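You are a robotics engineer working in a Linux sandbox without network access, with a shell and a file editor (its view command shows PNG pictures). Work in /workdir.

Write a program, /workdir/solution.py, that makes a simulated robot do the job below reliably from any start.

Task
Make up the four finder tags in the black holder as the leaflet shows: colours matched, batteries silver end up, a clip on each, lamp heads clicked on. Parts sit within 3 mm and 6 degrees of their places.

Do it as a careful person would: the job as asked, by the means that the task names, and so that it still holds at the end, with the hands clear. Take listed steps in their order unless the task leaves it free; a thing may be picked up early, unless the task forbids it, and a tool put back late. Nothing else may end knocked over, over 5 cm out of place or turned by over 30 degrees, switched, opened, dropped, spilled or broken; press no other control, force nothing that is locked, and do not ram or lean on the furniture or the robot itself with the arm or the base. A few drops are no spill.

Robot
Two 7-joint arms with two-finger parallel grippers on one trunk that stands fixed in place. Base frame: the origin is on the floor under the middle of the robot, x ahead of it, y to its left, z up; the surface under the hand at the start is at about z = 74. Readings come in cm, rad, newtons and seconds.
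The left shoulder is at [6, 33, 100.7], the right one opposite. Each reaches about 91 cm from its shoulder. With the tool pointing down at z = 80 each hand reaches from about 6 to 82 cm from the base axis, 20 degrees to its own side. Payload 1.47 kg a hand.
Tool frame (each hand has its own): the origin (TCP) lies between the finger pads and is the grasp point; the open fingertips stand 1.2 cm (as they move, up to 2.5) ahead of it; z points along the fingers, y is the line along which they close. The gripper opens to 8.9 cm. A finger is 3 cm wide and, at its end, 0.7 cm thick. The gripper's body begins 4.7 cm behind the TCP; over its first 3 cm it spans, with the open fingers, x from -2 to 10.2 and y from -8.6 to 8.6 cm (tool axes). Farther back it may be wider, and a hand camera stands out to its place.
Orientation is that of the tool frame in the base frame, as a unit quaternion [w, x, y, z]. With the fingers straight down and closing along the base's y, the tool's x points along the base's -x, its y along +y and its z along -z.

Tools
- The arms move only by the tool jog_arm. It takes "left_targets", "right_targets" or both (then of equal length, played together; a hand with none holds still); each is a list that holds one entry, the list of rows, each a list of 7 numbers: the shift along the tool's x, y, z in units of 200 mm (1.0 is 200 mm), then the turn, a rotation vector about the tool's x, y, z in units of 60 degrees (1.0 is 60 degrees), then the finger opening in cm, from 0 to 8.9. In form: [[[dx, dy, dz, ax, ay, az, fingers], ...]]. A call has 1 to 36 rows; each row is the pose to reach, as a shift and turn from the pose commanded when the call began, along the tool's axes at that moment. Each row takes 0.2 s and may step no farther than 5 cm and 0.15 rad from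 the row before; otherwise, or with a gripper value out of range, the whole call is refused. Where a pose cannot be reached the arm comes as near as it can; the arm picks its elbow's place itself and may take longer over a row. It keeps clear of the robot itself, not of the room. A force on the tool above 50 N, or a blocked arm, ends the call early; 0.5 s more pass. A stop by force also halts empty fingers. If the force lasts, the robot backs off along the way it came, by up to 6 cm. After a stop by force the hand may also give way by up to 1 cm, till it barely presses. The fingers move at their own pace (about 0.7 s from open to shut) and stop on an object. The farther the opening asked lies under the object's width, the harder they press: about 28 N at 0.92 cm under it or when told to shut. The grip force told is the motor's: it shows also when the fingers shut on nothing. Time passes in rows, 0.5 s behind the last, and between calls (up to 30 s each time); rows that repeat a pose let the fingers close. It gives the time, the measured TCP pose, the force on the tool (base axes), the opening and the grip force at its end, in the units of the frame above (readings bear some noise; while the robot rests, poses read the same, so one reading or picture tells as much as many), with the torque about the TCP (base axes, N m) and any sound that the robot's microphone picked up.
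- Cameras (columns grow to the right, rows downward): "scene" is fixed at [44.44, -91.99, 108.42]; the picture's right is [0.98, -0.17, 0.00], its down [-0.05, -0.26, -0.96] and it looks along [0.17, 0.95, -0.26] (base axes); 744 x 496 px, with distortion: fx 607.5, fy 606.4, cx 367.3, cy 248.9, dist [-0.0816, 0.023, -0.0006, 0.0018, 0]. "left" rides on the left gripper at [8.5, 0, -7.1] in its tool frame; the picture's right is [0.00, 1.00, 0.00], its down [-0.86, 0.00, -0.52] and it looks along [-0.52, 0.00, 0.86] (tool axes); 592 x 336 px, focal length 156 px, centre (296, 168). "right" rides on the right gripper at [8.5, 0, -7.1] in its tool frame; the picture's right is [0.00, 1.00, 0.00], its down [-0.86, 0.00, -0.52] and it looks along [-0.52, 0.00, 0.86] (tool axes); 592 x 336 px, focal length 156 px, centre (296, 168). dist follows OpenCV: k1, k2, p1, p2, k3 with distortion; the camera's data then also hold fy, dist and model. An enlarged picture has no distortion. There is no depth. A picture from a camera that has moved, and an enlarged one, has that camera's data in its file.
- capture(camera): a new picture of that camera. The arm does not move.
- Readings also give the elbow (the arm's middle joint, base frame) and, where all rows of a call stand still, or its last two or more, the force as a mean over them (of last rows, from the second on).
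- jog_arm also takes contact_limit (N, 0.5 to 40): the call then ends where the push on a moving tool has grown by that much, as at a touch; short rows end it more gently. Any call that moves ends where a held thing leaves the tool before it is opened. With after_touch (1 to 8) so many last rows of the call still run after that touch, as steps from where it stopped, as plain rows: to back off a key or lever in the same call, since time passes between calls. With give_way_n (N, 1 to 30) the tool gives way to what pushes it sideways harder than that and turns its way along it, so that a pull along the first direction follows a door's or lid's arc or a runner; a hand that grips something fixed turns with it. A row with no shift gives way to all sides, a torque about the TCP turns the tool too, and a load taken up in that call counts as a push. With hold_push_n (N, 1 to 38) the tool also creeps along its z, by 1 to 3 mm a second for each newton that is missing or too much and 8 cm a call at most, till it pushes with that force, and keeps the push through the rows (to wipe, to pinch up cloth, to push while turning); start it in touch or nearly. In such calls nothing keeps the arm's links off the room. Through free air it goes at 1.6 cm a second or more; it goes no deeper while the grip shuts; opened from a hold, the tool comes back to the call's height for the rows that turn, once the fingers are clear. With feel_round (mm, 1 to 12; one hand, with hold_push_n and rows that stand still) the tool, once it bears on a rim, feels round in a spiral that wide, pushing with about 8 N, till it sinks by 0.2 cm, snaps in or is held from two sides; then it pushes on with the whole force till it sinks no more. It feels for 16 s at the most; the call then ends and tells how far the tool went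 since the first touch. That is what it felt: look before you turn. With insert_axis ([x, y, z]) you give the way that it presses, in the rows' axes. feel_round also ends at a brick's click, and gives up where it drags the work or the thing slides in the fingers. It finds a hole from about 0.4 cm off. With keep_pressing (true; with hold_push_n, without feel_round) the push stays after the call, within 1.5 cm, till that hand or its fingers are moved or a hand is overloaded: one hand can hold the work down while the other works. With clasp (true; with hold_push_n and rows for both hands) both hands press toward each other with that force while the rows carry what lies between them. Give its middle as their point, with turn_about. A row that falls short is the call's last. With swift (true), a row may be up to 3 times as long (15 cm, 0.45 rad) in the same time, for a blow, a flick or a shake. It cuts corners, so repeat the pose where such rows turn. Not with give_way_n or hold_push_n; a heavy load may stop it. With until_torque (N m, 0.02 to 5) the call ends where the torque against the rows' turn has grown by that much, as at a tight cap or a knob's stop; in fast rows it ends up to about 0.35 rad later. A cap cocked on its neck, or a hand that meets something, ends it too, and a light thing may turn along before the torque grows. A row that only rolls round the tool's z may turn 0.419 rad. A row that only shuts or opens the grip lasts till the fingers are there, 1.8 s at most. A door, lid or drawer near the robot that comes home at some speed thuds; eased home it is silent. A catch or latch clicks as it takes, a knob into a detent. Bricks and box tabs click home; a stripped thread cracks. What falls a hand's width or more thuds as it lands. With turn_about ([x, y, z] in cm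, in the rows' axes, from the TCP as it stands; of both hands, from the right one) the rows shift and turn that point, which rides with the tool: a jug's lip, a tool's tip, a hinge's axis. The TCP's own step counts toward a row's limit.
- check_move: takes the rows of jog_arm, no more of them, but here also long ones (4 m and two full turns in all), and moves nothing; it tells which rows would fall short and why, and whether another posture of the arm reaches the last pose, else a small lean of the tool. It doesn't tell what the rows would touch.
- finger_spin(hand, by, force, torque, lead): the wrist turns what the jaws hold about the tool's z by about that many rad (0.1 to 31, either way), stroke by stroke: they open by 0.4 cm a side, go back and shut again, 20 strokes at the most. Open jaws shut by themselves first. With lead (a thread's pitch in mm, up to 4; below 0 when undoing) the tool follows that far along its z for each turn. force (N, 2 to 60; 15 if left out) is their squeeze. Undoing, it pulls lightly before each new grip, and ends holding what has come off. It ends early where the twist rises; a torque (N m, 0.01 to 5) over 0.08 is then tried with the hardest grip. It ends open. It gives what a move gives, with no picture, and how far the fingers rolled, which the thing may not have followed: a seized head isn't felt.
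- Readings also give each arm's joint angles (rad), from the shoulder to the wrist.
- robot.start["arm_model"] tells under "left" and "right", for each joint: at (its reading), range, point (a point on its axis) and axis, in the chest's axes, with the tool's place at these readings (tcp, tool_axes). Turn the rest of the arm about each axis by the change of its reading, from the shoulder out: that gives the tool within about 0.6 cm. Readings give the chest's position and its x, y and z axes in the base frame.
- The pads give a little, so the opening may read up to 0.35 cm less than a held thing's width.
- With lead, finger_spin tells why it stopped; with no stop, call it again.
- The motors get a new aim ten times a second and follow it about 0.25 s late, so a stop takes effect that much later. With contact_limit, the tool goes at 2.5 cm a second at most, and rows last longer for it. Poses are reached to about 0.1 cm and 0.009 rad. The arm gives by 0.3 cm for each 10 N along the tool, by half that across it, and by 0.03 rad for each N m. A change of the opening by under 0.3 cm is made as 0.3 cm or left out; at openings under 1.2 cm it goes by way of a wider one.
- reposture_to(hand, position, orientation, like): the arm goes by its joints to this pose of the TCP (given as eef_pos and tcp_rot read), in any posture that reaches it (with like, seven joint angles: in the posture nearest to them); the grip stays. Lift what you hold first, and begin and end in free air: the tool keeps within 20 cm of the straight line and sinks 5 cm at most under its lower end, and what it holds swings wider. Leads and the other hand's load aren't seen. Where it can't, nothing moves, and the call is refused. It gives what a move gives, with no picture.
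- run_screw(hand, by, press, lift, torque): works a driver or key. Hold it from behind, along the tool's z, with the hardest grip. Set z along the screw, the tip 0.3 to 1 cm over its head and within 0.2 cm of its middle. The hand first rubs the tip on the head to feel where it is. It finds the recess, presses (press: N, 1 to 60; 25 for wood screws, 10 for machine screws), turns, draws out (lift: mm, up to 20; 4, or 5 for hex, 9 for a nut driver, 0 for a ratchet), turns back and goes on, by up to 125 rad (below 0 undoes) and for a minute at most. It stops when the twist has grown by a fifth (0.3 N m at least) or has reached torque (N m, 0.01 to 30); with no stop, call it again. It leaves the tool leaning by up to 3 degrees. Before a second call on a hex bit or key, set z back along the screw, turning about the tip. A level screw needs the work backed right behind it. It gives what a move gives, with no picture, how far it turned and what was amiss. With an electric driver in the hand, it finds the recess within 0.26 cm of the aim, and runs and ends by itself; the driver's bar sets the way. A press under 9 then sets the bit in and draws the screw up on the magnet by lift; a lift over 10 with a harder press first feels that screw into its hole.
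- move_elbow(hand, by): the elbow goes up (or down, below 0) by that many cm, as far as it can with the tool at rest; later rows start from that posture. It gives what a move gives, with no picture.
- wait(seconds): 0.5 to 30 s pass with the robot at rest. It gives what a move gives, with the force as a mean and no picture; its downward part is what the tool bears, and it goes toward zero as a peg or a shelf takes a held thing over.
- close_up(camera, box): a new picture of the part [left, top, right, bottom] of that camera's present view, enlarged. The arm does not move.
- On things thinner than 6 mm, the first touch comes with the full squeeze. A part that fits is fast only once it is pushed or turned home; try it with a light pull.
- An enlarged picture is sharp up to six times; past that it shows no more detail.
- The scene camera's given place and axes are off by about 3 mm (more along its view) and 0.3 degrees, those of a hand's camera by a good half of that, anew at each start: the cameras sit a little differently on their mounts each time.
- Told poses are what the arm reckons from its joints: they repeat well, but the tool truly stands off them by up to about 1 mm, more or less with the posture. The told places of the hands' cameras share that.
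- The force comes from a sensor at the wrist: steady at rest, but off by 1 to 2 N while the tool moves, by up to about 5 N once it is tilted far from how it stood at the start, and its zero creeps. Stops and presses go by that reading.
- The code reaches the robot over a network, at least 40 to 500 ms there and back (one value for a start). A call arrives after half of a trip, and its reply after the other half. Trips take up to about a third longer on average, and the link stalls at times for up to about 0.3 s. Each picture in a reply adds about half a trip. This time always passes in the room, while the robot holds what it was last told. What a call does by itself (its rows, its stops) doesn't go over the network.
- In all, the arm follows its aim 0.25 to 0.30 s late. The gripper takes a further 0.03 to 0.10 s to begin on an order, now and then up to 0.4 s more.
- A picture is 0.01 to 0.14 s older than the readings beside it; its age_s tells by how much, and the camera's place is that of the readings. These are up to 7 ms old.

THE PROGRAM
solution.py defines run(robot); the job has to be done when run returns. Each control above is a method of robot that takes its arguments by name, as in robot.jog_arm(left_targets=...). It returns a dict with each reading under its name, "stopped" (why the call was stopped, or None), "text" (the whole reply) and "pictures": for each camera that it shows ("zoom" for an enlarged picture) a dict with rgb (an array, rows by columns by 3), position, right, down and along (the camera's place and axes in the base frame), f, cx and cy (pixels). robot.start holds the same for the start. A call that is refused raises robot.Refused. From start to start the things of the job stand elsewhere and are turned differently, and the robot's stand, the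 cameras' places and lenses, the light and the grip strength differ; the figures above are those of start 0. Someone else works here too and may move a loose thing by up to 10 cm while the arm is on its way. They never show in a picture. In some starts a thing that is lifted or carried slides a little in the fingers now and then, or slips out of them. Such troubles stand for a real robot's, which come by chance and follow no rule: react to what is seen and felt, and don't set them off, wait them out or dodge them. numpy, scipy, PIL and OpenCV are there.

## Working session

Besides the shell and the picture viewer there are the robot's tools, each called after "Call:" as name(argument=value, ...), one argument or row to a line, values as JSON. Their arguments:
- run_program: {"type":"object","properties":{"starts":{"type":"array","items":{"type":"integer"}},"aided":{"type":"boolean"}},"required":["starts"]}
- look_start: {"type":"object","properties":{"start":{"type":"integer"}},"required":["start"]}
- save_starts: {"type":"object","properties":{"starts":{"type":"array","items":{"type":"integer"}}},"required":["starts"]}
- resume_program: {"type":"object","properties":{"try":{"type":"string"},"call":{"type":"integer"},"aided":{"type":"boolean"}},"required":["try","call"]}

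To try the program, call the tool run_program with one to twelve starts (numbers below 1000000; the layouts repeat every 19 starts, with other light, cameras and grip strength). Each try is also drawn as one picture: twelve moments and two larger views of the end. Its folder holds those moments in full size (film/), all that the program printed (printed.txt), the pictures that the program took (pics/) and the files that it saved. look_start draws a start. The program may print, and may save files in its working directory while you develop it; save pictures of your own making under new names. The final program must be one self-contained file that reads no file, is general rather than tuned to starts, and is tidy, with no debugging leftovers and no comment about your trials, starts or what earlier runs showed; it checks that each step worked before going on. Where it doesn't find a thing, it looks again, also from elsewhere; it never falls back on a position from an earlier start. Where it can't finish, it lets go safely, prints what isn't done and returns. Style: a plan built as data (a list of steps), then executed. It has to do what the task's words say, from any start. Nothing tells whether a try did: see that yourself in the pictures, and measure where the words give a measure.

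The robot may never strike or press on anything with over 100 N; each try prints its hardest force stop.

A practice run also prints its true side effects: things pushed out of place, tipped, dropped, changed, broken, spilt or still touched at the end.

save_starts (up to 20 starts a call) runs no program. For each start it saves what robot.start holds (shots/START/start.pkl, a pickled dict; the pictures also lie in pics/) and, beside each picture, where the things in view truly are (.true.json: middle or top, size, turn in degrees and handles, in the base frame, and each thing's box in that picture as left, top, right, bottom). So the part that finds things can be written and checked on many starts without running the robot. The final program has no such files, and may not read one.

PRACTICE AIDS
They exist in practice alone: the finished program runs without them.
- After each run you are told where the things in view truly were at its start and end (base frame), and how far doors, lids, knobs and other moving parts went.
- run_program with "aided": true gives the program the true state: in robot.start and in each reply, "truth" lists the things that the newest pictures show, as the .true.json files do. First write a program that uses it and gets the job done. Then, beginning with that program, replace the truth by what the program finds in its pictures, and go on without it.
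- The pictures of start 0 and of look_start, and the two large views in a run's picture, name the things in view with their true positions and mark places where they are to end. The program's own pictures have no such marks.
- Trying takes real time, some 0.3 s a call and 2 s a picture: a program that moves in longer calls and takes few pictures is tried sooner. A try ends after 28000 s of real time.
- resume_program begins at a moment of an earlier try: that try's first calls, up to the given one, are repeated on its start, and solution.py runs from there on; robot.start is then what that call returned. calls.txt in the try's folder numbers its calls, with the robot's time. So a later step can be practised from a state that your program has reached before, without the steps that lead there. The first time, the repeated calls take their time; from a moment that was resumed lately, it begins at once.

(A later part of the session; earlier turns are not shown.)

```bash
cd /workdir && cat src/h_job.py dev/devhooks.py dev/lib.py build.py
```

```text
# ---------------------------------------------------------------- the job

HOVER, SQUEEZE = 4.5, 0.95
EASY, HARD = 5.0, 9.0
SEATED = (0.15, 0.15, 0.06, 0.02, 0.02, 0.15)
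Step = namedtuple("Step", "action kind colour", defaults=(None, None))


class Later(Exception):
    """A step is best left till others have made room."""


class Job(Bench):
    """Taking parts and fitting them."""

    def fitted(self, kind, colour):
        return next((part for part in self.parts if part.shape is kind.shape and part.tag == colour), None)

    def seat(self, kind, colour):
        """The thing that takes a part, and the part's final pose in that thing's frame."""
        if kind is BARRELS:
            return self.holder, pose((0, HOLE_PLACES[colour], HOLE_FLOOR))
        barrel = self.fitted(BARRELS, colour)
        if kind is CLIPS:
            return barrel, pose(BARREL_SHOULDER * EZ, turn(EZ * np.pi))
        return barrel, pose((BARREL_FLOOR if kind is BATTERIES else BARREL_SHOULDER + RING_HEIGHT) * EZ)

    def release_pose(self, kind, colour):
        """Where a part is let go; a battery slides the last stretch down its barrel."""
        base, place = self.seat(kind, colour)
        return base.at @ (pose((BARREL_TOP - kind.entry) * EZ) if kind is BATTERIES else place)

    def setting_terrain(self, part, colour):
        """The fingers stay outside a clip or head, and so outside the barrel under it."""
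        inner = [self.fitted(BARRELS, colour), self.fitted(BATTERIES, colour)] if part.shape in (CLIP, HEAD) else []
        return self.terrain(part, *inner)

    # ---- choosing

    def options(self, part, *without):
        arms = {arm: 0.5 * (arm is not self.arm) for arm in self.arms}
        return pick_options(part, self.terrain(part, *without), arms)

    def free_places(self, part):
        """Handy poses in which to put a part down on a free stretch of the table."""
        ground = self.ground
        free = ground.bare & (ground.raster(self.things(part)) == 0)
        room = cv2.distanceTransform(free.astype(np.uint8), cv2.DIST_L2, 5)[::10, ::10] * CELL
        spots = ground.corner + np.dstack([*np.meshgrid(*map(np.arange, room.shape[::-1])), 0 * room])
        front = apply(self.holder.at, (-18, 0, 0))
        scores = np.minimum(room, 6) - 0.04 * np.linalg.norm(spots - front, axis=2)
        places = []
        for _ in range(3):
            spot = spots[np.unravel_index(scores.argmax(), scores.shape)]
            scores[np.linalg.norm(spots - spot, axis=2) < 9] = -9
            for rest in RESTS[part.shape][:2]:
                for at in headings(part.shape, rest, 30 * DEG):
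                    if at[0, 2] >= 0.45 * np.hypot(*at[:2, 2]) - 1e-6 and (abs(at[2, 2]) < 0.99 or at[0, 0] < 0.1
                                                                          or part.shape is not CLIP):
                        places.append(spun(part.shape, shifted(at, spot + 0.05 * EZ), 30))
        return np.concatenate(places)

    def choose(self, kind, colour, patient):
        """The next move for a step, and whether it fits the part or only puts one aside."""
        goals = spun(kind.shape, self.release_pose(kind, colour))
        parts = [part for part in self.parts if part.shape is kind.shape and part.at is not None and not part.tag
                 and part.colour in (None, colour)]
        if not parts:
            self.survey()
            raise Trouble(f"no {kind.name} for the {colour} tag is to be seen")
        parts.sort(key=lambda part: gap(part.at, goals[0])[0] - 100 * part.sure)
        best, options = None, {}
        for part in parts:
            options[part] = self.options(part)
            best = best_move(options[part], goals, self.setting_terrain(part, colour), best.cost if best else np.inf) or best
            if best and best.cost < EASY:
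                return best, True
        note("  not easy", best and best.cost, [len(o) and round(o[0].cost, 1) for o in options.values()])  #dev
        if patient:
            raise Later()
        aside = None
        for part in parts:
            if part.asides < 3:
                limit = min(best.cost - 4 if best else np.inf, aside.cost if aside else np.inf)
                aside = best_move(options[part], self.free_places(part), self.terrain(part), limit) or aside
        if not (aside or best) or (aside or best).cost > HARD:
            aside = self.clear_round(parts, (aside or best).cost if aside or best else np.inf) or aside
        if not (aside or best):
            raise Trouble(f"there is no way to take a {kind.name} for the {colour} tag")
        return (aside, False) if aside else (best, True)

    def clear_round(self, parts, limit):
        """A move that takes away a loose part which is in the way of one of these."""
        for part in parts:
            near = [other for other in self.parts if other.at is not None and other is not part and not other.tag
                    and other.shape is not BATTERY and np.linalg.norm(other.middle - part.middle) < 8]
            freed = self.options(part, *near)
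            if near and freed and freed[0].cost < limit - 2:
                for other in sorted(near, key=lambda other: np.linalg.norm(other.middle - part.middle)):
                    move = best_move(self.options(other), self.free_places(other), self.terrain(other), limit)
                    if move and other.asides < 3:
                        return move
        return None

    # ---- taking

    def track(self, part, tool):
        """Check a part's pose from where the hand is; returns the tool pose that goes with it."""
        view = self.arm.view(box_round(part.middle, part.shape.radius + 0.6))
        quality, at = judge(part, [view], part.at, (0.3, 0.3, 0.06, 0.025, 0.025, 0.2), 0.2, self.things(part))
        note("track", part.name, quality, np.array(part.last), apply(at, part.shape.middle) - part.middle, gap(at, part.at)[1] / DEG)  #dev
        if quality < 0.45 or not same_pose(part.shape, at, part.at, 0.6, 12 * DEG):
            part.doubted = True
            raise Trouble(f"the {part.name} does not lie as it did")
        moved = at @ inverse(part.at) @ tool
        part.at = at
        return shifted(moved, max(tool[2, 3] - 0.03 - moved[2, 3], 0) * EZ)

    def pick(self, move):
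        arm, part, width = move.arm, move.part, move.grip.width
        self.use(arm)
        arm.width = width + move.slack
        self.travel(shifted(move.tool, HOVER * EZ))
        self.review()
        tool = self.track(part, move.tool)
        arm.go(shifted(tool, (HOVER - 0.5) * EZ))
        arm.follow(arm.line([shifted(tool, 0.6 * EZ)], 0.5) + arm.line_from(shifted(tool, 0.6 * EZ), [tool], 0.2),
                   contact_limit=6)
        if gap(arm.tool, tool)[0] > 0.3:
            part.doubted = True
            raise Trouble(f"the fingers met something beside the {part.name}")
        tool = self.track(part, tool)
        aside = (tool[:3, 3] - arm.tool[:3, 3]) @ tool[:3, 1]
        if abs(aside) > 0.06:
            arm.go(shifted(arm.tool, aside * tool[:3, 1]), pace=0.3)
        arm.set_fingers(width - SQUEEZE)
        held = inverse(arm.tool) @ part.at
        held = shifted(held, (apply(move.grip.part, part.shape.middle) - apply(held, part.shape.middle))[1] * EY)
        self.lose(part)
        self.load = Load(part, held, width)
        if not width - 0.6 < arm.opening < width + 0.3:
            self.let_go()
            raise Trouble(f"the fingers did not close on the {part.name} as they should")

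    def measure_load(self, view):
        """How the held part sits in the fingers now."""
        part, at, width = self.load
        others, spread = self.things(), (0.12, 0.05, 0.12, 0.03, 0.05, 0.04)
        quality, found = judge(part, [view], at, spread, 0.2, others, held=True)
        if quality < CLEAR_FIT - 0.1 or not same_pose(part.shape, at, found, 0.2, 3 * DEG):
            centre = np.array([0, 0, tip_reach(width) - 0.8])
            starts = [found] + [shifted(turned_about(at, centre, EY * angle * DEG), shift)
                                for angle in (0, -15, 15, -35, 35, -60, 60) for shift in (0, 0.6 * EZ, 0.6 * EX, -0.6 * EX)]
            for start in starts:
                result = judge(part, [view], start, (0.5, 0.08, 0.5, 0.08, 0.3, 0.15), 0.25, others, held=True)
                quality, found = max((quality, found), result, key=lambda item: item[0])
                if quality > CLEAR_FIT:
                    break
        note("load", part.name, quality, np.array(part.last), apply(found, part.shape.middle) - apply(at, part.shape.middle), turn_vector(found[:3, :3] @ at[:3, :3].T) / DEG)  #dev
        if quality < 0.45:
            raise Trouble(f"the {part.name} is not to be seen in the fingers")
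        self.load = Load(part, found, width)

    def load_box(self):
        part, at, _ = self.load
        return box_round(apply(self.arm.tool @ at, part.shape.middle), part.shape.radius + 0.2)

    def let_go(self):
        """Open the fingers a little and go straight up."""
        arm, (part, at, width) = self.arm, self.load
        part.at, self.load = arm.tool @ at, None
        arm.set_fingers(max(width, arm.opening) + 0.8)
        arm.go(shifted(arm.tool, 1.5 * EZ), shifted(arm.tool, 5.5 * EZ), pace=1.2, loosely=True)

    # ---- putting

    def put_aside(self, goals):
        arm, part = self.arm, self.load.part
        cost, index = best_setting(arm, self.load.at, self.load.width, goals, self.terrain())
        if not np.isfinite(cost):
            raise Trouble(f"there is no way to put the {part.name} down")
        self.travel(shifted(goals[index] @ inverse(self.load.at), 2.5 * EZ))
        self.measure_load(arm.view(self.load_box()))
        tool = goals[index] @ inverse(self.load.at)
        tool = shifted(tool, max(self.ground.level + 0.2 - apply(tool, hand_points(round(arm.opening, 1)))[:, 2].min(), 0) * EZ)
        arm.go(shifted(tool, 1.0 * EZ), pace=1.0)
        arm.follow(arm.line([tool], 0.15), contact_limit=4)
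        self.let_go()
        part.asides += 1
        part.doubted = True

    def stand_off(self, tool, base, point, terrain):
        """A tool pose near the given one, from which the camera sees past the hand to a point on the base."""
        part, at, width = self.load
        ring = point + rings(1.1, [0], 12)
        poses = np.array([shifted(tool, up * EZ - back * tool[:3, 2] + side * tool[:3, 1])
                          for up, back, side in itertools.product((0, 2), (0, 3, 5, 7), (0, -4, 4))])
        poses[:, 2, 3] += np.maximum(terrain.lift(poses, self.carried()), 0)
        costs = self.arm.chain.solve(poses)[1] + 0.15 * np.linalg.norm(poses[:, :3, 3] - tool[:3, 3], axis=1)
        for k, at_tool in enumerate(poses):
            eye = (at_tool @ self.arm.mount)[:3, 3]
            hiders = [Thing("hand", hand_shape(round(width, 1)), at=at_tool), Thing("load", part.shape, at=at_tool @ at)]
            hiders += in_the_way(eye, point, 1.5, self.things(base))
            costs[k] += 5 * (1 - unhidden(eye, np.vstack([ring, ring - 1.2 * EZ]), hiders).mean())
        return poses[costs.argmin()]

    def measure_base(self, base, view):
        """Where the holder or a barrel stands, as this camera sees it from here."""
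        part, at, _ = self.load
        others = self.things(base, self.holder) + [Thing("load", part.shape, at=view.tool @ at)]
        quality, found = judge(base, [view], base.at, SEATED[:3] + (0.002, 0.002, 0.003) if base is self.holder
                               else SEATED, 0.15, others + [self.holder] * (base is not self.holder))
        note("base", base.name, quality, np.array(base.last), apply(found, base.shape.middle) - base.middle, found[:3, 2] / DEG)  #dev
        if quality < 0.45 or gap(found, base.at)[0] > 0.6:
            raise Trouble(f"the {base.name} is not where it was")
        base.at = found if base is self.holder else pose(found[:3, 3], frame(found[:3, 2], self.holder.at[:3, 0]))

    def insert(self, kind, colour):
        arm, part = self.arm, self.load.part
        base = self.seat(kind, colour)[0]
        terrain = self.setting_terrain(part, colour)

        def aim():
            goals = spun(kind.shape, self.release_pose(kind, colour))
            cost, index = best_setting(arm, self.load.at, self.load.width, goals, terrain)
            note("  setting", cost, index)  #dev
            if not np.isfinite(cost):
                raise Trouble(f"the {part.name} can't be fitted as it is held")
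            return goals[index]

        goal = aim()
        mouth = apply(goal, kind.entry * EZ) if kind is BARRELS else apply(base.at, BARREL_TOP * EZ)
        self.travel(self.stand_off(shifted(goal @ inverse(self.load.at), (kind.entry + 1) * EZ), base, mouth, self.terrain()))
        view = arm.view(np.vstack([self.load_box(), box_round(mouth - EZ, 3.0)]))
        self.measure_load(view)
        self.measure_base(base, view)
        goal = aim()
        axis = goal[:3, 2]
        self.travel(shifted(goal @ inverse(self.load.at), (kind.entry + 0.9) * axis))
        self.measure_load(arm.view(self.load_box()))
        tool = goal @ inverse(self.load.at)
        start = shifted(tool, (kind.entry + 0.3) * axis)
        arm.go(start, pace=0.4)
        if gap(arm.tool, start)[0] > 0.03:
            arm.go(start, pace=0.4)
        note("  start error", arm.tool[:3, 3] - start[:3, 3], gap(arm.tool, start)[1] / DEG)  #dev
        beyond = 0 if kind is BATTERIES else 0.3
        arm.follow(arm.line([shifted(tool, -beyond * axis)], 0.15), contact_limit=4)
        short = (arm.tool[:3, 3] - tool[:3, 3]) @ axis
        note("  short", short, arm.tool[:3, 3] - tool[:3, 3], arm.force)  #dev
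        if short > 0.3 or kind is HEADS:
            arm.follow([arm.tool] * 10, hold_push_n=max(kind.push, 6), insert_axis=(-axis @ arm.tool[:3, :3]).tolist(),
                       **({"feel_round": 3} if short > 0.55 else {}))
            short = (arm.tool[:3, 3] - tool[:3, 3]) @ axis
            note("  short after push", short, arm.tool[:3, 3] - tool[:3, 3], arm.force)  #dev
        if short > 0.4:
            raise Trouble(f"the {part.name} did not go home")
        self.let_go()
        part.tag = colour
        self.verify(kind, colour)

    def verify(self, kind, colour):
        part = self.fitted(kind, colour)
        base, place = self.seat(kind, colour)
        part.at = base.at @ place
        view = self.arm.view(box_round(part.middle, part.shape.radius + 1))
        quality, at = judge(part, [view], part.at, (0.15, 0.15, 0.5, 0.03, 0.03, 0.2), 0.2, self.things(part))
        note("verify", part.name, quality, np.array(part.last), at[:3, 3] - part.at[:3, 3], turn_vector(at[:3, :3] @ part.at[:3, :3].T) / DEG)  #dev
        note("   truth", [t for t in DEV["truth"] or () if np.hypot(*(t["centre"] - part.at[:3, 3])[:2]) < 1.2 and t["name"].endswith(kind.name)])  #dev

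    # ---- the steps

    def recover(self):
        """After trouble: free the hand, and learn how things lie now."""
        arm = self.arm
        if self.load:
            part, at, width = self.load
            if arm.opening < width - 0.6 or "left the tool" in (arm.stopped or ""):
                part.last_seen, self.load = apply(arm.tool @ at, part.shape.middle), None
                arm.set_fingers(width + 0.8)
            else:
                arm.go(shifted(arm.tool, 3 * EZ), pace=0.5, loosely=True)
                self.put_aside(self.free_places(part))

    def settle(self):
        for part in self.parts:
            if part.doubted and part.at is not None and not part.tag:
                self.inspect(part)
            part.doubted = False
        self.find_lost()

    def fit_part(self, kind, colour, patient):
        for _ in range(8):
            if self.fitted(kind, colour):
                return
            try:
                self.recover()
                self.settle()
                move, fits = self.choose(kind, colour, patient)
                if move.part.shape is CLIP and not move.part.sure:
                    self.inspect(move.part)
                    continue
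                note("MOVE", colour, move.part.name, move.arm.side, "fit" if fits else "aside", move.cost, move.tool, "lean", np.degrees(np.arctan2(move.grip.part[0, 2], -move.grip.part[2, 2])), move.slack)  #dev
                self.pick(move)
                if fits:
                    self.insert(kind, colour)
                else:
                    self.put_aside(move.goals)
            except (Trouble, self.robot.Refused) as trouble:
                note("TROUBLE", trouble)  #dev
                print("  ", trouble)  #dev

    def prepare(self):
        for arm in self.arms:
            self.park(arm)
        self.find_holder()
        self.ground = Ground(self.holder)
        self.survey()


def run(robot):
    job = Job(robot)
    job.prepare()
    for kind in (BARRELS, BATTERIES, CLIPS, HEADS):
        for patient in (True, False):
            for colour in COLOURS:
                try:
                    job.fit_part(kind, colour, patient)
                except Later:
                    pass
    job.rise()


# ---------------------------------------------------------------- development hooks
import pickle, time, os, traceback
DEV = dict(n=0, calls=0, t0=time.time(), truth=None, live=False)
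def fmt(a):
    if isinstance(a, np.ndarray):
        if a.shape == (4, 4): return fmt(a[:3, 3]) + 'z' + fmt(a[:3, 2]) + 'x' + fmt(a[:3, 0])
        return '[' + ' '.join('%.3f' % v if abs(v) < 10 else '%.2f' % v for v in a.ravel()) + ']'
    if isinstance(a, (float, np.floating)): return '%.3f' % a
    return str(a)
def note(*a):
    line = ' '.join(fmt(x) for x in a)
    if DEV['live']:
        with open('log.txt', 'a') as f: print(line, file=f)
    elif DEV.get('echo', True): print(line)
def keep(view, picture, arm):
    view.number = DEV['n']; DEV['n'] += 1
    if DEV['live']:
        pickle.dump(dict(picture=picture, mount=arm.mount, opening=arm.opening, tint=arm.tint, side=arm.side, truth=DEV['truth']), open('v%03d.pkl' % view.number, 'wb'))
        note('   view', view.number, 'f', int(view.focal))
class Logged:
    def __init__(s, robot):
        s.robot = robot; s.start = robot.start; s.Refused = robot.Refused; DEV['live'] = True; DEV['truth'] = robot.start.get('truth')
        pickle.dump(robot.start, open('start.pkl', 'wb'))
    def __getattr__(s, name):
        def call(**kw):
            DEV['calls'] += 1
            r = getattr(s.robot, name)(**kw)
            if r.get('truth'): DEV['truth'] = r['truth']
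            if name not in ('capture', 'close_up', 'check_move'):
                h = kw.get('hand') or ('left' if 'left_targets' in kw else 'right')
                rows = kw.get(h + '_targets', [[]])[0]
                extra = [l for l in r['text'].split('\n') if not l.startswith(('left_', 'right_', 'chest', 'time', 'truth', 'left joints', 'right joints'))]
                note('   #%d' % DEV['calls'], name[:3], h[0], len(rows), {k: v for k, v in kw.items() if k not in ('hand', 'position', 'orientation', 'like') and 'targets' not in k} or '', 't', r['time'], r[h + '_eef_pos'], 'w', r[h + '_opening'], 'g', r[h + '_grip_force'], 'F', r[h + '_contact_force'], 'q', np.round(r[h + '_joint angles'], 2).tolist(), r['stopped'] or '', ' | '.join(extra)[:300])
            return r
        return call
_run = run
def run(robot):
    try: _run(Logged(robot))
    finally: note('real seconds', time.time() - DEV['t0'], 'cpu', time.process_time())
import sys,glob,pickle; sys.path.insert(0,'/workdir')
import build; exec(build.source())
from PIL import Image
def load(run,n):
    d=pickle.load(open('%s/v%03d.pkl'%(run,n),'rb')); v=View(d['picture'],d['mount'],d['opening'],d['tint']); v.truth=d['truth']; v.side=d['side']; v.number=n; return v
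PAL=np.array([(200,200,180),(255,255,255),(30,30,30),(150,100,50),(255,0,0),(255,255,0),(0,200,0),(0,0,255)],np.uint8)
def tile(ims,out,cols=3,scale=1.):
    ims=[cv2.resize(i,None,fx=scale,fy=scale,interpolation=cv2.INTER_AREA if scale<1 else cv2.INTER_CUBIC) for i in ims]
    h=max(i.shape[0] for i in ims); w=max(i.shape[1] for i in ims); ims=[np.pad(i,((0,h-i.shape[0]),(0,w-i.shape[1]),(0,0))) for i in ims]
    while len(ims)%cols: ims.append(ims[0]*0)
    Image.fromarray(np.vstack([np.hstack(ims[i:i+cols]) for i in range(0,len(ims),cols)])).save(out)
def overlay(v,things=(),k=2,label=None):
    im=cv2.resize(v.rgb,None,fx=k,fy=k,interpolation=cv2.INTER_CUBIC)
    for t in things:
        if t.at is None: continue
        P,_=t.shape.edges(apply(inverse(t.at),v.eye)); P=apply(t.at,P); uv,_=v.project(P); ok=v.shows(uv)&unhidden(v.eye,P,[v.hand])
        for a in uv[ok]: cv2.circle(im,(int(((a[0]+.5)*k-.5)*8),int(((a[1]+.5)*k-.5)*8)),6,(255,0,255),-1,cv2.LINE_AA,3)
    cv2.putText(im,str(label if label is not None else getattr(v,'number','')),(4,14*k),0,.45*k,(0,255,255),k)
    return im
"""python build.py [final | dev | path/to/experiment.py]"""
import glob,sys
def source(dev=True,extra=None):
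    s=''.join(open(f).read() for f in sorted(glob.glob('/workdir/src/*.py')))
    if extra: s+='\n\n'+open(extra).read()
    if not dev: return ''.join(l for l in s.splitlines(True) if not l.rstrip().endswith('#dev'))
    if 'def run(' not in s: s+='\nrun=None\n'
    return s+open('/workdir/dev/devhooks.py').read()
if __name__=='__main__':
    m=sys.argv[1] if len(sys.argv)>1 else 'dev'
    s=source(m!='final',m if m.endswith('.py') else None); compile(s,'solution.py','exec')
    open('/workdir/solution.py','w').write(s); print(m,len(s.splitlines()),'lines')
```

```bash
cd /workdir && python build.py dev
```

```text
dev 1798 lines
```

Call:
run_program(
  starts=[5,8],
  aided=true,
)

```text
start 5: the program ran to its end; ended at 970 s after 530 calls; force stops 0; side effects: finder head0 is still touched; picture: runs/008_start5/film.png
truly, at the start (base frame, cm): tag barrel middle [40.4, 12.1, 77.2], turned 89.0 degrees; battery middle [46.1, 23.3, 76.7], turned -90.0 degrees; parcel clip middle [43.3, 1.4, 74.4], turned 109.0 degrees; tag barrel middle [35.0, 23.1, 77.2], turned -152.0 degrees; battery middle [46.1, 18.1, 76.7], turned -90.0 degrees; parcel clip middle [36.0, 16.2, 74.4], turned -70.0 degrees; tag barrel middle [38.4, -4.9, 77.2], turned -129.0 degrees; battery middle [46.1, 12.9, 76.7], turned -90.0 degrees; parcel clip middle [59.7, -18.0, 74.4], turned -168.0 degrees; tag barrel middle [32.0, -4.4, 77.2], turned 1.0 degrees; battery middle [46.1, 7.7, 76.7], turned -90.0 degrees; parcel clip middle [32.0, -22.2, 74.4], turned -167.0 degrees; lamp head middle [55.1, -23.8, 75.3], turned -102.0 degrees; lamp head middle [40.0, -25.4, 75.3], turned 125.0 degrees; lamp head middle [34.3, -14.0, 75.3], turned -16.0 degrees;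 lamp head middle [39.2, -20.0, 75.3], turned -130.0 degrees
truly, at the end (base frame, cm): tag barrel middle [57.1, 10.3, 77.8], turned 84.0 degrees; parcel clip middle [56.9, 10.3, 78.7], turned -91.0 degrees; tag barrel middle [57.1, 4.1, 77.8], turned 178.0 degrees; parcel clip middle [57.0, -2.0, 78.7], turned -95.0 degrees; tag barrel middle [57.1, -2.0, 77.8], turned -145.0 degrees; battery middle [66.6, 5.9, 74.5], turned 142.0 degrees; parcel clip middle [57.0, 4.1, 78.7], turned -91.0 degrees; tag barrel middle [57.1, -8.2, 77.8], turned -17.0 degrees; battery middle [57.1, 10.3, 79.6], turned -143.0 degrees; parcel clip middle [57.0, -8.2, 78.7], turned -94.0 degrees; lamp head middle [57.1, 10.2, 104.4], turned 137.0 degrees; lamp head middle [57.1, 4.1, 82.5], turned 134.0 degrees; lamp head middle [57.1, -2.0, 82.5], turned 162.0 degrees; lamp head middle [57.1, -8.2, 82.5], turned -177.0 degrees; white plug middle [33.6, 48.0, 74.5], turned -180.0 degrees; yellow plug middle [41.8, 52.7, 74.6], turned -180.0 degrees
   the right arm fell short
   the green lamp head can't be fitted as it is held
   the blue lamp head can't be fitted as it is held
   the red lamp head can't be fitted as it is held
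   there is no way to put the red lamp head down
   there is no way to put the red lamp head down
   there is no way to put the red lamp head down
   there is no way to put the red lamp head down
   there is no way to put the red lamp head down
   there is no way to put the red lamp head down

start 8: the program crashed; ended at 62 s after 37 calls; force stops 0; side effects: none; picture: runs/008_start8/film.png
truly, at the start (base frame, cm): tag barrel middle [65.5, 23.0, 77.2], turned -23.0 degrees; battery middle [51.1, 18.3, 76.7], turned -90.0 degrees; parcel clip middle [61.1, 16.3, 74.4], turned 153.0 degrees; tag barrel middle [48.8, -5.4, 77.2], turned 175.0 degrees; battery middle [51.1, 13.1, 76.7], turned -90.0 degrees; parcel clip middle [41.7, -20.8, 74.4], turned 136.0 degrees; tag barrel middle [56.2, 8.7, 77.2], turned -77.0 degrees; battery middle [51.1, 7.9, 76.7], turned -90.0 degrees; parcel clip middle [41.6, 2.7, 74.4], turned 177.0 degrees; tag barrel middle [40.7, 12.0, 77.2], turned -153.0 degrees; battery middle [51.1, 2.7, 76.7], turned -90.0 degrees; parcel clip middle [51.8, -32.2, 74.4], turned -40.0 degrees; lamp head middle [57.5, -16.0, 75.3], turned 49.0 degrees; lamp head middle [58.3, -32.6, 75.3], turned 98.0 degrees; lamp head middle [42.9, -30.6, 75.3], turned 129.0 degrees; lamp head middle [64.2, -29.6, 75.3], turned -53.0 degrees
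truly, at the end (base frame, cm): tag barrel middle [65.5, 23.0, 77.2], turned -23.0 degrees; battery middle [51.1, 18.3, 76.7], turned -90.0 degrees; parcel clip middle [61.1, 16.3, 74.4], turned 153.0 degrees; tag barrel middle [48.8, -5.4, 77.2], turned 175.0 degrees; battery middle [51.1, 13.1, 76.7], turned -90.0 degrees; parcel clip middle [41.7, -20.8, 74.4], turned 136.0 degrees; tag barrel middle [56.2, 8.7, 77.2], turned -77.0 degrees; battery middle [51.1, 7.9, 76.7], turned -90.0 degrees; parcel clip middle [41.6, 2.7, 74.4], turned 177.0 degrees; tag barrel middle [40.7, 12.0, 77.2], turned -153.0 degrees; battery middle [51.1, 2.7, 76.7], turned -90.0 degrees; parcel clip middle [51.8, -32.2, 74.4], turned -40.0 degrees; lamp head middle [57.5, -16.0, 75.3], turned 49.0 degrees; lamp head middle [58.3, -32.6, 75.3], turned 98.0 degrees; lamp head middle [42.9, -30.6, 75.3], turned 129.0 degrees; lamp head middle [64.2, -29.6, 75.3], turned -53.0 degrees
Traceback (most recent call last):
  File "solution.py", line 1797, in run
    try: _run(Logged(robot))
         ~~~~^^^^^^^^^^^^^^^
  File "solution.py", line 1749, in run
    job.prepare()
    ~~~~~~~~~~~^^
  File "solution.py", line 1744, in prepare
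    self.survey()
    ~~~~~~~~~~~^^
  File "solution.py", line 1369, in survey
    self.find(part, views, low, high)
    ~~~~~~~~~^^^^^^^^^^^^^^^^^^^^^^^^
  File "solution.py", line 1332, in find
    self.inspect(part)
    ~~~~~~~~~~~~^^^^^^
  File "solution.py", line 1310, in inspect
    views = self.close_views(spot, part.shape.radius + 1.5, part)
  File "solution.py", line 1303, in close_views
    self.look_from(*self.viewpoint(point, 19.5, slants, target, unlike))
    ~~~~~~~~~~~~~~^^^^^^^^^^^^^^^^^^^^^^^^^^^^^^^^^^^^^^^^^^^^^^^^^^^^^^
  File "solution.py", line 1288, in look_from
    self.travel(tool)
    ~~~~~~~~~~~^^^^^^
  File "solution.py", line 1236, in travel
    self.swing_to(target, level)
    ~~~~~~~~~~~~~^^^^^^^^^^^^^^^
  File "solution.py", line 1254, in swing_to
    self.arm.go(shifted(target, max(level - target[2, 3], 0) * EZ), target, pace=4.0)
    ~~~~~~~~~~~^^^^^^^^^^^^^^^^^^^^^^^^^^^^^^^^^^^^^^^^^^^^^^^^^^^^^^^^^^^^^^^^^^^^^^
  File "solution.py", line 886, in go
    raise FellShort(f"the {self.side} arm fell short")
<run_path>.FellShort: the right arm fell short
```

View /workdir/runs/008_start5/film.png

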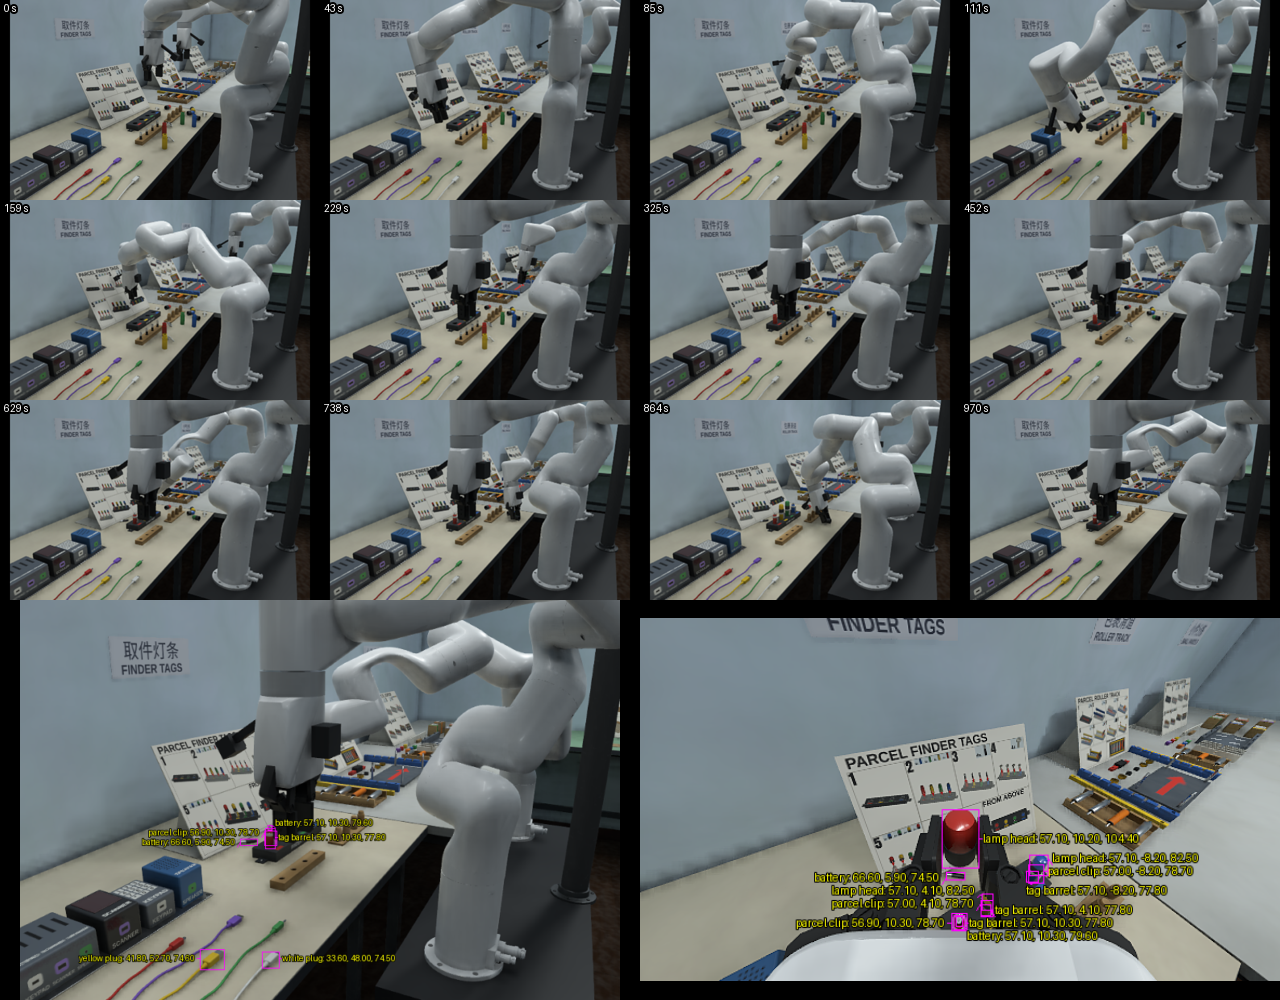

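```bash
cd /workdir && grep -v '^   #\|^   view' runs/008_start5/log.txt | cut -c1-230 | head -150
```

```text
holder 0.901 [56.99 0.826 74.06]z[0.007 0.002 1.000]x[1.000 -0.003 -0.007]
calibrate left [0.123 -0.229 -0.175] [-0.001 0.001 -0.002] 0.707
battery rack 0.880 [45.98 15.60 73.99]z[0.000 -0.001 1.000]x[1.000 -0.001 -0.000]
peg board 0.905 [45.97 -13.42 73.92]z[-0.000 -0.001 1.000]x[1.000 -0.001 0.000]
racked 0.624 [45.99 23.39 74.50]z[-0.005 -0.007 1.000]x[1.000 -0.005 0.005]
racked 0.670 [45.95 18.18 74.49]z[0.003 -0.004 1.000]x[1.000 -0.001 -0.003]
racked 0.668 [45.99 12.99 74.49]z[-0.008 -0.004 1.000]x[1.000 -0.007 0.008]
racked 0.594 [45.97 7.776 74.49]z[-0.005 0.004 1.000]x[1.000 -0.006 0.005]
find red barrel [0.924]
find yellow barrel [0.895]
find green barrel [0.919]
find blue barrel [0.919]
find red lamp head [0.835]
find yellow lamp head [0.781]
find green lamp head [0.851]
find blue lamp head [0.883]
find clip [0.421 0.441 0.295 0.420 0.465 0.531 0.531]
inspect clip 0.297 [45.90 41.07 74.86]z[0.004 0.671 0.741]x[-0.011 -0.741 0.671]
lost clip
inspect clip 0.493 [68.99 -5.732 75.15]z[-0.080 -0.997 0.009]x[-0.824 0.062 -0.563]
lost clip
inspect clip 0.404 [68.99 -7.130 75.28]z[0.081 0.997 -0.000]x[-0.822 0.067 -0.566]
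lost clip
find clip [0.421 0.441 0.295 0.420 0.465 0.531 0.531]
inspect clip 0.272 [45.77 40.32 74.96]z[0.242 -0.318 -0.917]x[0.347 0.911 -0.225]
lost clip
inspect clip 0.480 [68.98 -5.564 75.13]z[-0.085 -0.996 0.015]x[-0.816 0.061 -0.575]
lost clip
inspect clip 0.368 [69.19 -4.066 75.18]z[0.088 0.996 -0.000]x[-0.818 0.072 -0.571]
lost clip
find clip [0.421 0.441 0.295 0.420 0.465 0.531 0.531]
inspect clip 0.293 [45.37 40.17 74.62]z[0.016 -0.016 -1.000]x[0.535 0.845 -0.005]
lost clip
inspect clip 0.487 [69.01 -5.686 75.12]z[-0.080 -0.997 0.002]x[-0.824 0.065 -0.563]
lost clip
inspect clip 0.356 [69.17 -4.137 75.17]z[0.075 0.997 -0.028]x[-0.821 0.046 -0.569]
lost clip
find clip [0.421 0.441 0.295 0.420 0.465 0.531 0.531]
inspect clip 0.295 [45.59 40.70 75.24]z[0.898 0.440 0.004]x[0.361 -0.731 -0.579]
lost clip
inspect clip 0.501 [68.99 -5.729 75.15]z[-0.080 -0.997 0.005]x[-0.821 0.063 -0.568]
lost clip
inspect clip 0.382 [68.99 -7.200 75.28]z[0.079 0.997 -0.005]x[-0.819 0.063 -0.570]
lost clip
find clip [0.412 0.420 0.423 0.401 0.435 0.419 0.843]
find clip [0.448 0.522 0.394 0.489 0.441 0.420 0.505]
calibrate right [0.158 0.000 -0.095] [-0.000 0.001 0.001] 0.898
inspect clip 0.401 [69.69 -13.91 77.02]z[0.080 0.997 -0.001]x[-0.582 0.047 0.812]
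lost clip
inspect clip 0.389 [68.68 -8.075 75.12]z[0.036 0.965 -0.259]x[0.118 0.253 0.960]
lost clip
inspect clip 0.335 [69.86 6.802 75.48]z[0.161 0.987 -0.002]x[-0.033 0.003 -0.999]
lost clip
find clip [0.524 0.448 0.377 0.852]
find clip [0.524 0.448 0.377 0.720 0.897]
find clip [0.524 0.448 0.377 0.720 0.381 0.876]
MOVE red red barrel right fit 0.449 [40.29 12.19 79.24]z[-0.005 0.000 -1.000]x[0.707 0.707 -0.003] lean 0.000 0.900
track red barrel 0.912 [0.923 0.918 164.24] [0.026 -0.130 0.051] 0.345
track red barrel 0.915 [0.927 0.918 174.58] [0.041 0.006 0.015] 0.090
lost red barrel
  setting 0.001 0
load red barrel 0.890 [0.878 0.918 173.66] [0.066 0.006 -0.007] [0.036 0.156 -0.000]
base holder 0.842 [0.838 0.852 378.37] [0.017 -0.099 0.087] [0.095 -0.129 57.30]
  setting 0.000 0
load red barrel 0.886 [0.868 0.918 182.10] [0.014 -0.001 -0.013] [0.030 -0.023 -0.000]
  start error [-0.025 0.022 -0.084] 0.214
  short 0.097 [0.029 0.006 0.097] [0.100 -0.400 0.700]
verify red barrel 0.895 [0.926 0.886 127.06] [0.081 0.013 0.171] [0.514 -0.475 -0.073]
   truth [{'name': 'tag barrel', 'centre': [57.1, 10.3, 77.8], 'size': [2.2, 2.2, 6.4], 'yaw': 89.0, 'tilt': 0, 'foot_top_z': [74.6, 81.0]}]
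MOVE yellow yellow barrel right fit 0.449 [34.88 23.20 79.23]z[-0.004 0.005 -1.000]x[0.500 0.866 0.003] lean 0.000 0.900
  weak battery 0.091 18
  weak battery 0.182 18
  weak clip 0.118 30
track yellow barrel 0.903 [0.969 0.857 166.24] [0.056 -0.111 0.086] 0.199
track yellow barrel 0.910 [0.959 0.878 177.49] [-0.000 -0.005 0.008] 0.087
lost yellow barrel
  setting 0.091 22
load yellow barrel 0.891 [0.924 0.878 141.31] [0.093 0.005 0.016] [-0.053 0.211 -0.001]
base holder 0.828 [0.824 0.839 356.94] [0.061 0.042 0.054] [0.106 -0.195 57.30]
  setting 0.001 22
load yellow barrel 0.884 [0.909 0.878 146.44] [0.010 -0.003 -0.006] [0.054 0.078 -0.000]
  start error [-0.018 0.044 0.042] 0.138
  short 0.072 [-0.014 0.046 0.072] [0.400 -0.300 0.300]
verify yellow barrel 0.878 [0.894 0.882 127.19] [0.040 0.003 0.116] [0.360 -0.589 -0.105]
   truth [{'name': 'tag barrel', 'centre': [57.1, 4.1, 77.8], 'size': [2.2, 2.2, 6.4], 'yaw': 179.0, 'tilt': 0, 'foot_top_z': [74.6, 81.0]}]
MOVE green green barrel right fit 0.449 [38.26 -4.833 79.33]z[-0.006 0.004 -1.000]x[0.707 0.707 -0.001] lean 0.000 0.900
track green barrel 0.920 [0.939 0.918 163.10] [0.055 -0.123 0.059] 0.280
track green barrel 0.931 [0.961 0.918 175.50] [-0.003 -0.024 0.026] 0.120
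lost green barrel
  setting 0.000 23
load green barrel 0.896 [0.888 0.918 174.35] [0.113 0.003 0.027] [0.161 0.014 -0.000]
base holder 0.828 [0.839 0.826 263.57] [0.009 -0.006 -0.012] [0.123 -0.161 57.30]
  setting 0.000 23
load green barrel 0.899 [0.895 0.918 183.05] [0.016 -0.001 -0.010] [-0.003 0.044 0.000]
  start error [0.003 -0.061 -0.055] 0.544
  short 0.085 [0.068 0.032 0.085] [0.300 -0.100 0.600]
verify green barrel 0.888 [0.916 0.882 126.80] [0.062 -0.040 0.096] [0.224 -0.447 -0.085]
   truth [{'name': 'tag barrel', 'centre': [57.1, -2.1, 77.8], 'size': [2.2, 2.2, 6.4], 'yaw': -144.0, 'tilt': 0, 'foot_top_z': [74.6, 81.0]}]
MOVE blue blue barrel right fit 0.449 [31.89 -4.358 79.22]z[-0.007 0.002 -1.000]x[0.707 0.707 -0.003] lean 0.000 0.900
track blue barrel 0.923 [0.944 0.918 164.21] [0.069 -0.108 0.072] 0.343
track blue barrel 0.932 [0.962 0.918 175.54] [-0.005 -0.012 0.036] 0.152
lost blue barrel
  setting 0.091 23
load blue barrel 0.905 [0.907 0.918 173.99] [0.074 0.004 0.041] [0.201 0.273 0.001]
base holder 0.814 [0.897 0.750 180.11] [0.001 -0.022 0.020] [0.135 -0.129 57.30]
  setting 0.000 23
load blue barrel 0.898 [0.893 0.918 183.46] [0.015 -0.004 -0.006] [0.070 0.070 0.000]
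  start error [0.009 0.024 -0.007] 0.558
  short 0.063 [-0.025 0.059 0.063] [0.900 0.000 0.900]
verify blue barrel 0.891 [0.922 0.882 127.14] [0.013 -0.004 0.121] [0.271 -0.434 -0.071]
   truth [{'name': 'tag barrel', 'centre': [57.0, -8.3, 77.8], 'size': [2.2, 2.2, 6.4], 'yaw': -14.0, 'tilt': 0, 'foot_top_z': [74.6, 81.0]}]
MOVE red battery right fit 0.642 [45.71 7.561 79.79]z[0.127 0.119 -0.985]x[0.696 0.697 0.174] lean 10.000 0.900
track battery 0.458 [0.781 0.280 72.24] [0.056 -0.117 0.005] 0.420
track battery 0.522 [0.785 0.360 80.85] [0.018 -0.009 0.021] 0.033
lost battery
  setting 0.395 0
load battery 0.627 [0.549 -0.042 110.85] [-1.442 -0.000 -0.269] [-0.049 -35.60 -0.076]
base red barrel 0.830 [0.803 0.882 101.78] [0.008 -0.012 0.034] [-0.461 -0.792 57.29]
  setting 2.134 21
load battery 0.710 [0.568 0.236 86.45] [1.217 -0.006 0.818] [0.456 42.55 0.353]
  start error [0.077 -0.024 -0.011] 0.237
  short 0.008 [0.037 0.001 0.008] [-0.100 0.000 0.100]
verify battery 0.247 [0.513 0.136 20.56] [-0.018 0.014 0.067] [-0.166 -0.188 -0.170]
   truth [{'name': 'battery', 'centre': [57.2, 10.4, 79.6], 'size': [1.0, 1.0, 4.4], 'yaw': -138.0, 'tilt': 0, 'foot_top_z': [77.4, 81.8]}]
MOVE yellow battery right fit 0.643 [45.71 12.73 79.79]z[0.131 0.127 -0.983]x[0.695 0.696 0.183] lean 10.000 0.900
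track battery 0.478 [0.850 0.280 71.84] [0.038 -0.115 0.007] 1.025
track battery 0.509 [0.747 0.360 79.58] [-0.022 0.011 0.015] 0.985
lost battery
  setting 0.397 23
load battery 0.539 [0.476 -0.006 106.51] [-1.590 -0.003 -0.142] [-0.507 -34.49 -0.764]
base yellow barrel 0.835 [0.814 0.882 103.35] [-0.049 -0.023 0.036] [-0.407 -0.465 57.29]
  setting 0.940 2
load battery 0.548 [0.759 0.150 113.81] [0.345 0.030 -0.179] [-0.343 1.593 -1.153]
  start error [0.022 -0.016 0.003] 0.463
  short 0.003 [-0.025 -0.006 0.003] [0.000 -0.300 -0.200]
verify battery 0.000 [0.976 -0.355 31.00] [0.031 0.017 0.135] [-0.119 0.183 0.028]
   truth []
MOVE green battery right fit 0.642 [45.73 17.92 79.79]z[0.120 0.127 -0.985]x[0.697 0.696 0.175] lean 10.000 0.900
track battery 0.495 [0.852 0.300 72.05] [0.083 -0.128 0.014] 1.051
track battery 0.514 [0.761 0.360 80.52] [-0.005 0.007 0.019] 0.280
lost battery
  setting 0.395 23
load battery 0.520 [0.510 0.071 114.27] [-1.603 0.001 -0.088] [0.260 -35.42 0.398]
base green barrel 0.851 [0.844 0.882 104.73] [0.017 -0.039 0.031] [-0.352 -0.452 57.29]
  setting 0.974 20
load battery 0.701 [0.756 0.456 114.82] [1.517 0.004 0.427] [0.058 41.29 0.029]
  start error [0.017 0.015 0.014] 0.157
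  short 0.014 [-0.019 0.046 0.014] [-0.200 -0.100 0.100]
verify battery 0.273 [0.508 0.167 22.39] [0.002 0.018 0.153] [-0.169 0.028 -0.048]
   truth [{'name': 'battery', 'centre': [57.2, -2.1, 79.6], 'size': [1.0, 1.0, 4.4], 'yaw': -148.0, 'tilt': 0, 'foot_top_z': [77.4, 81.8]}]
```

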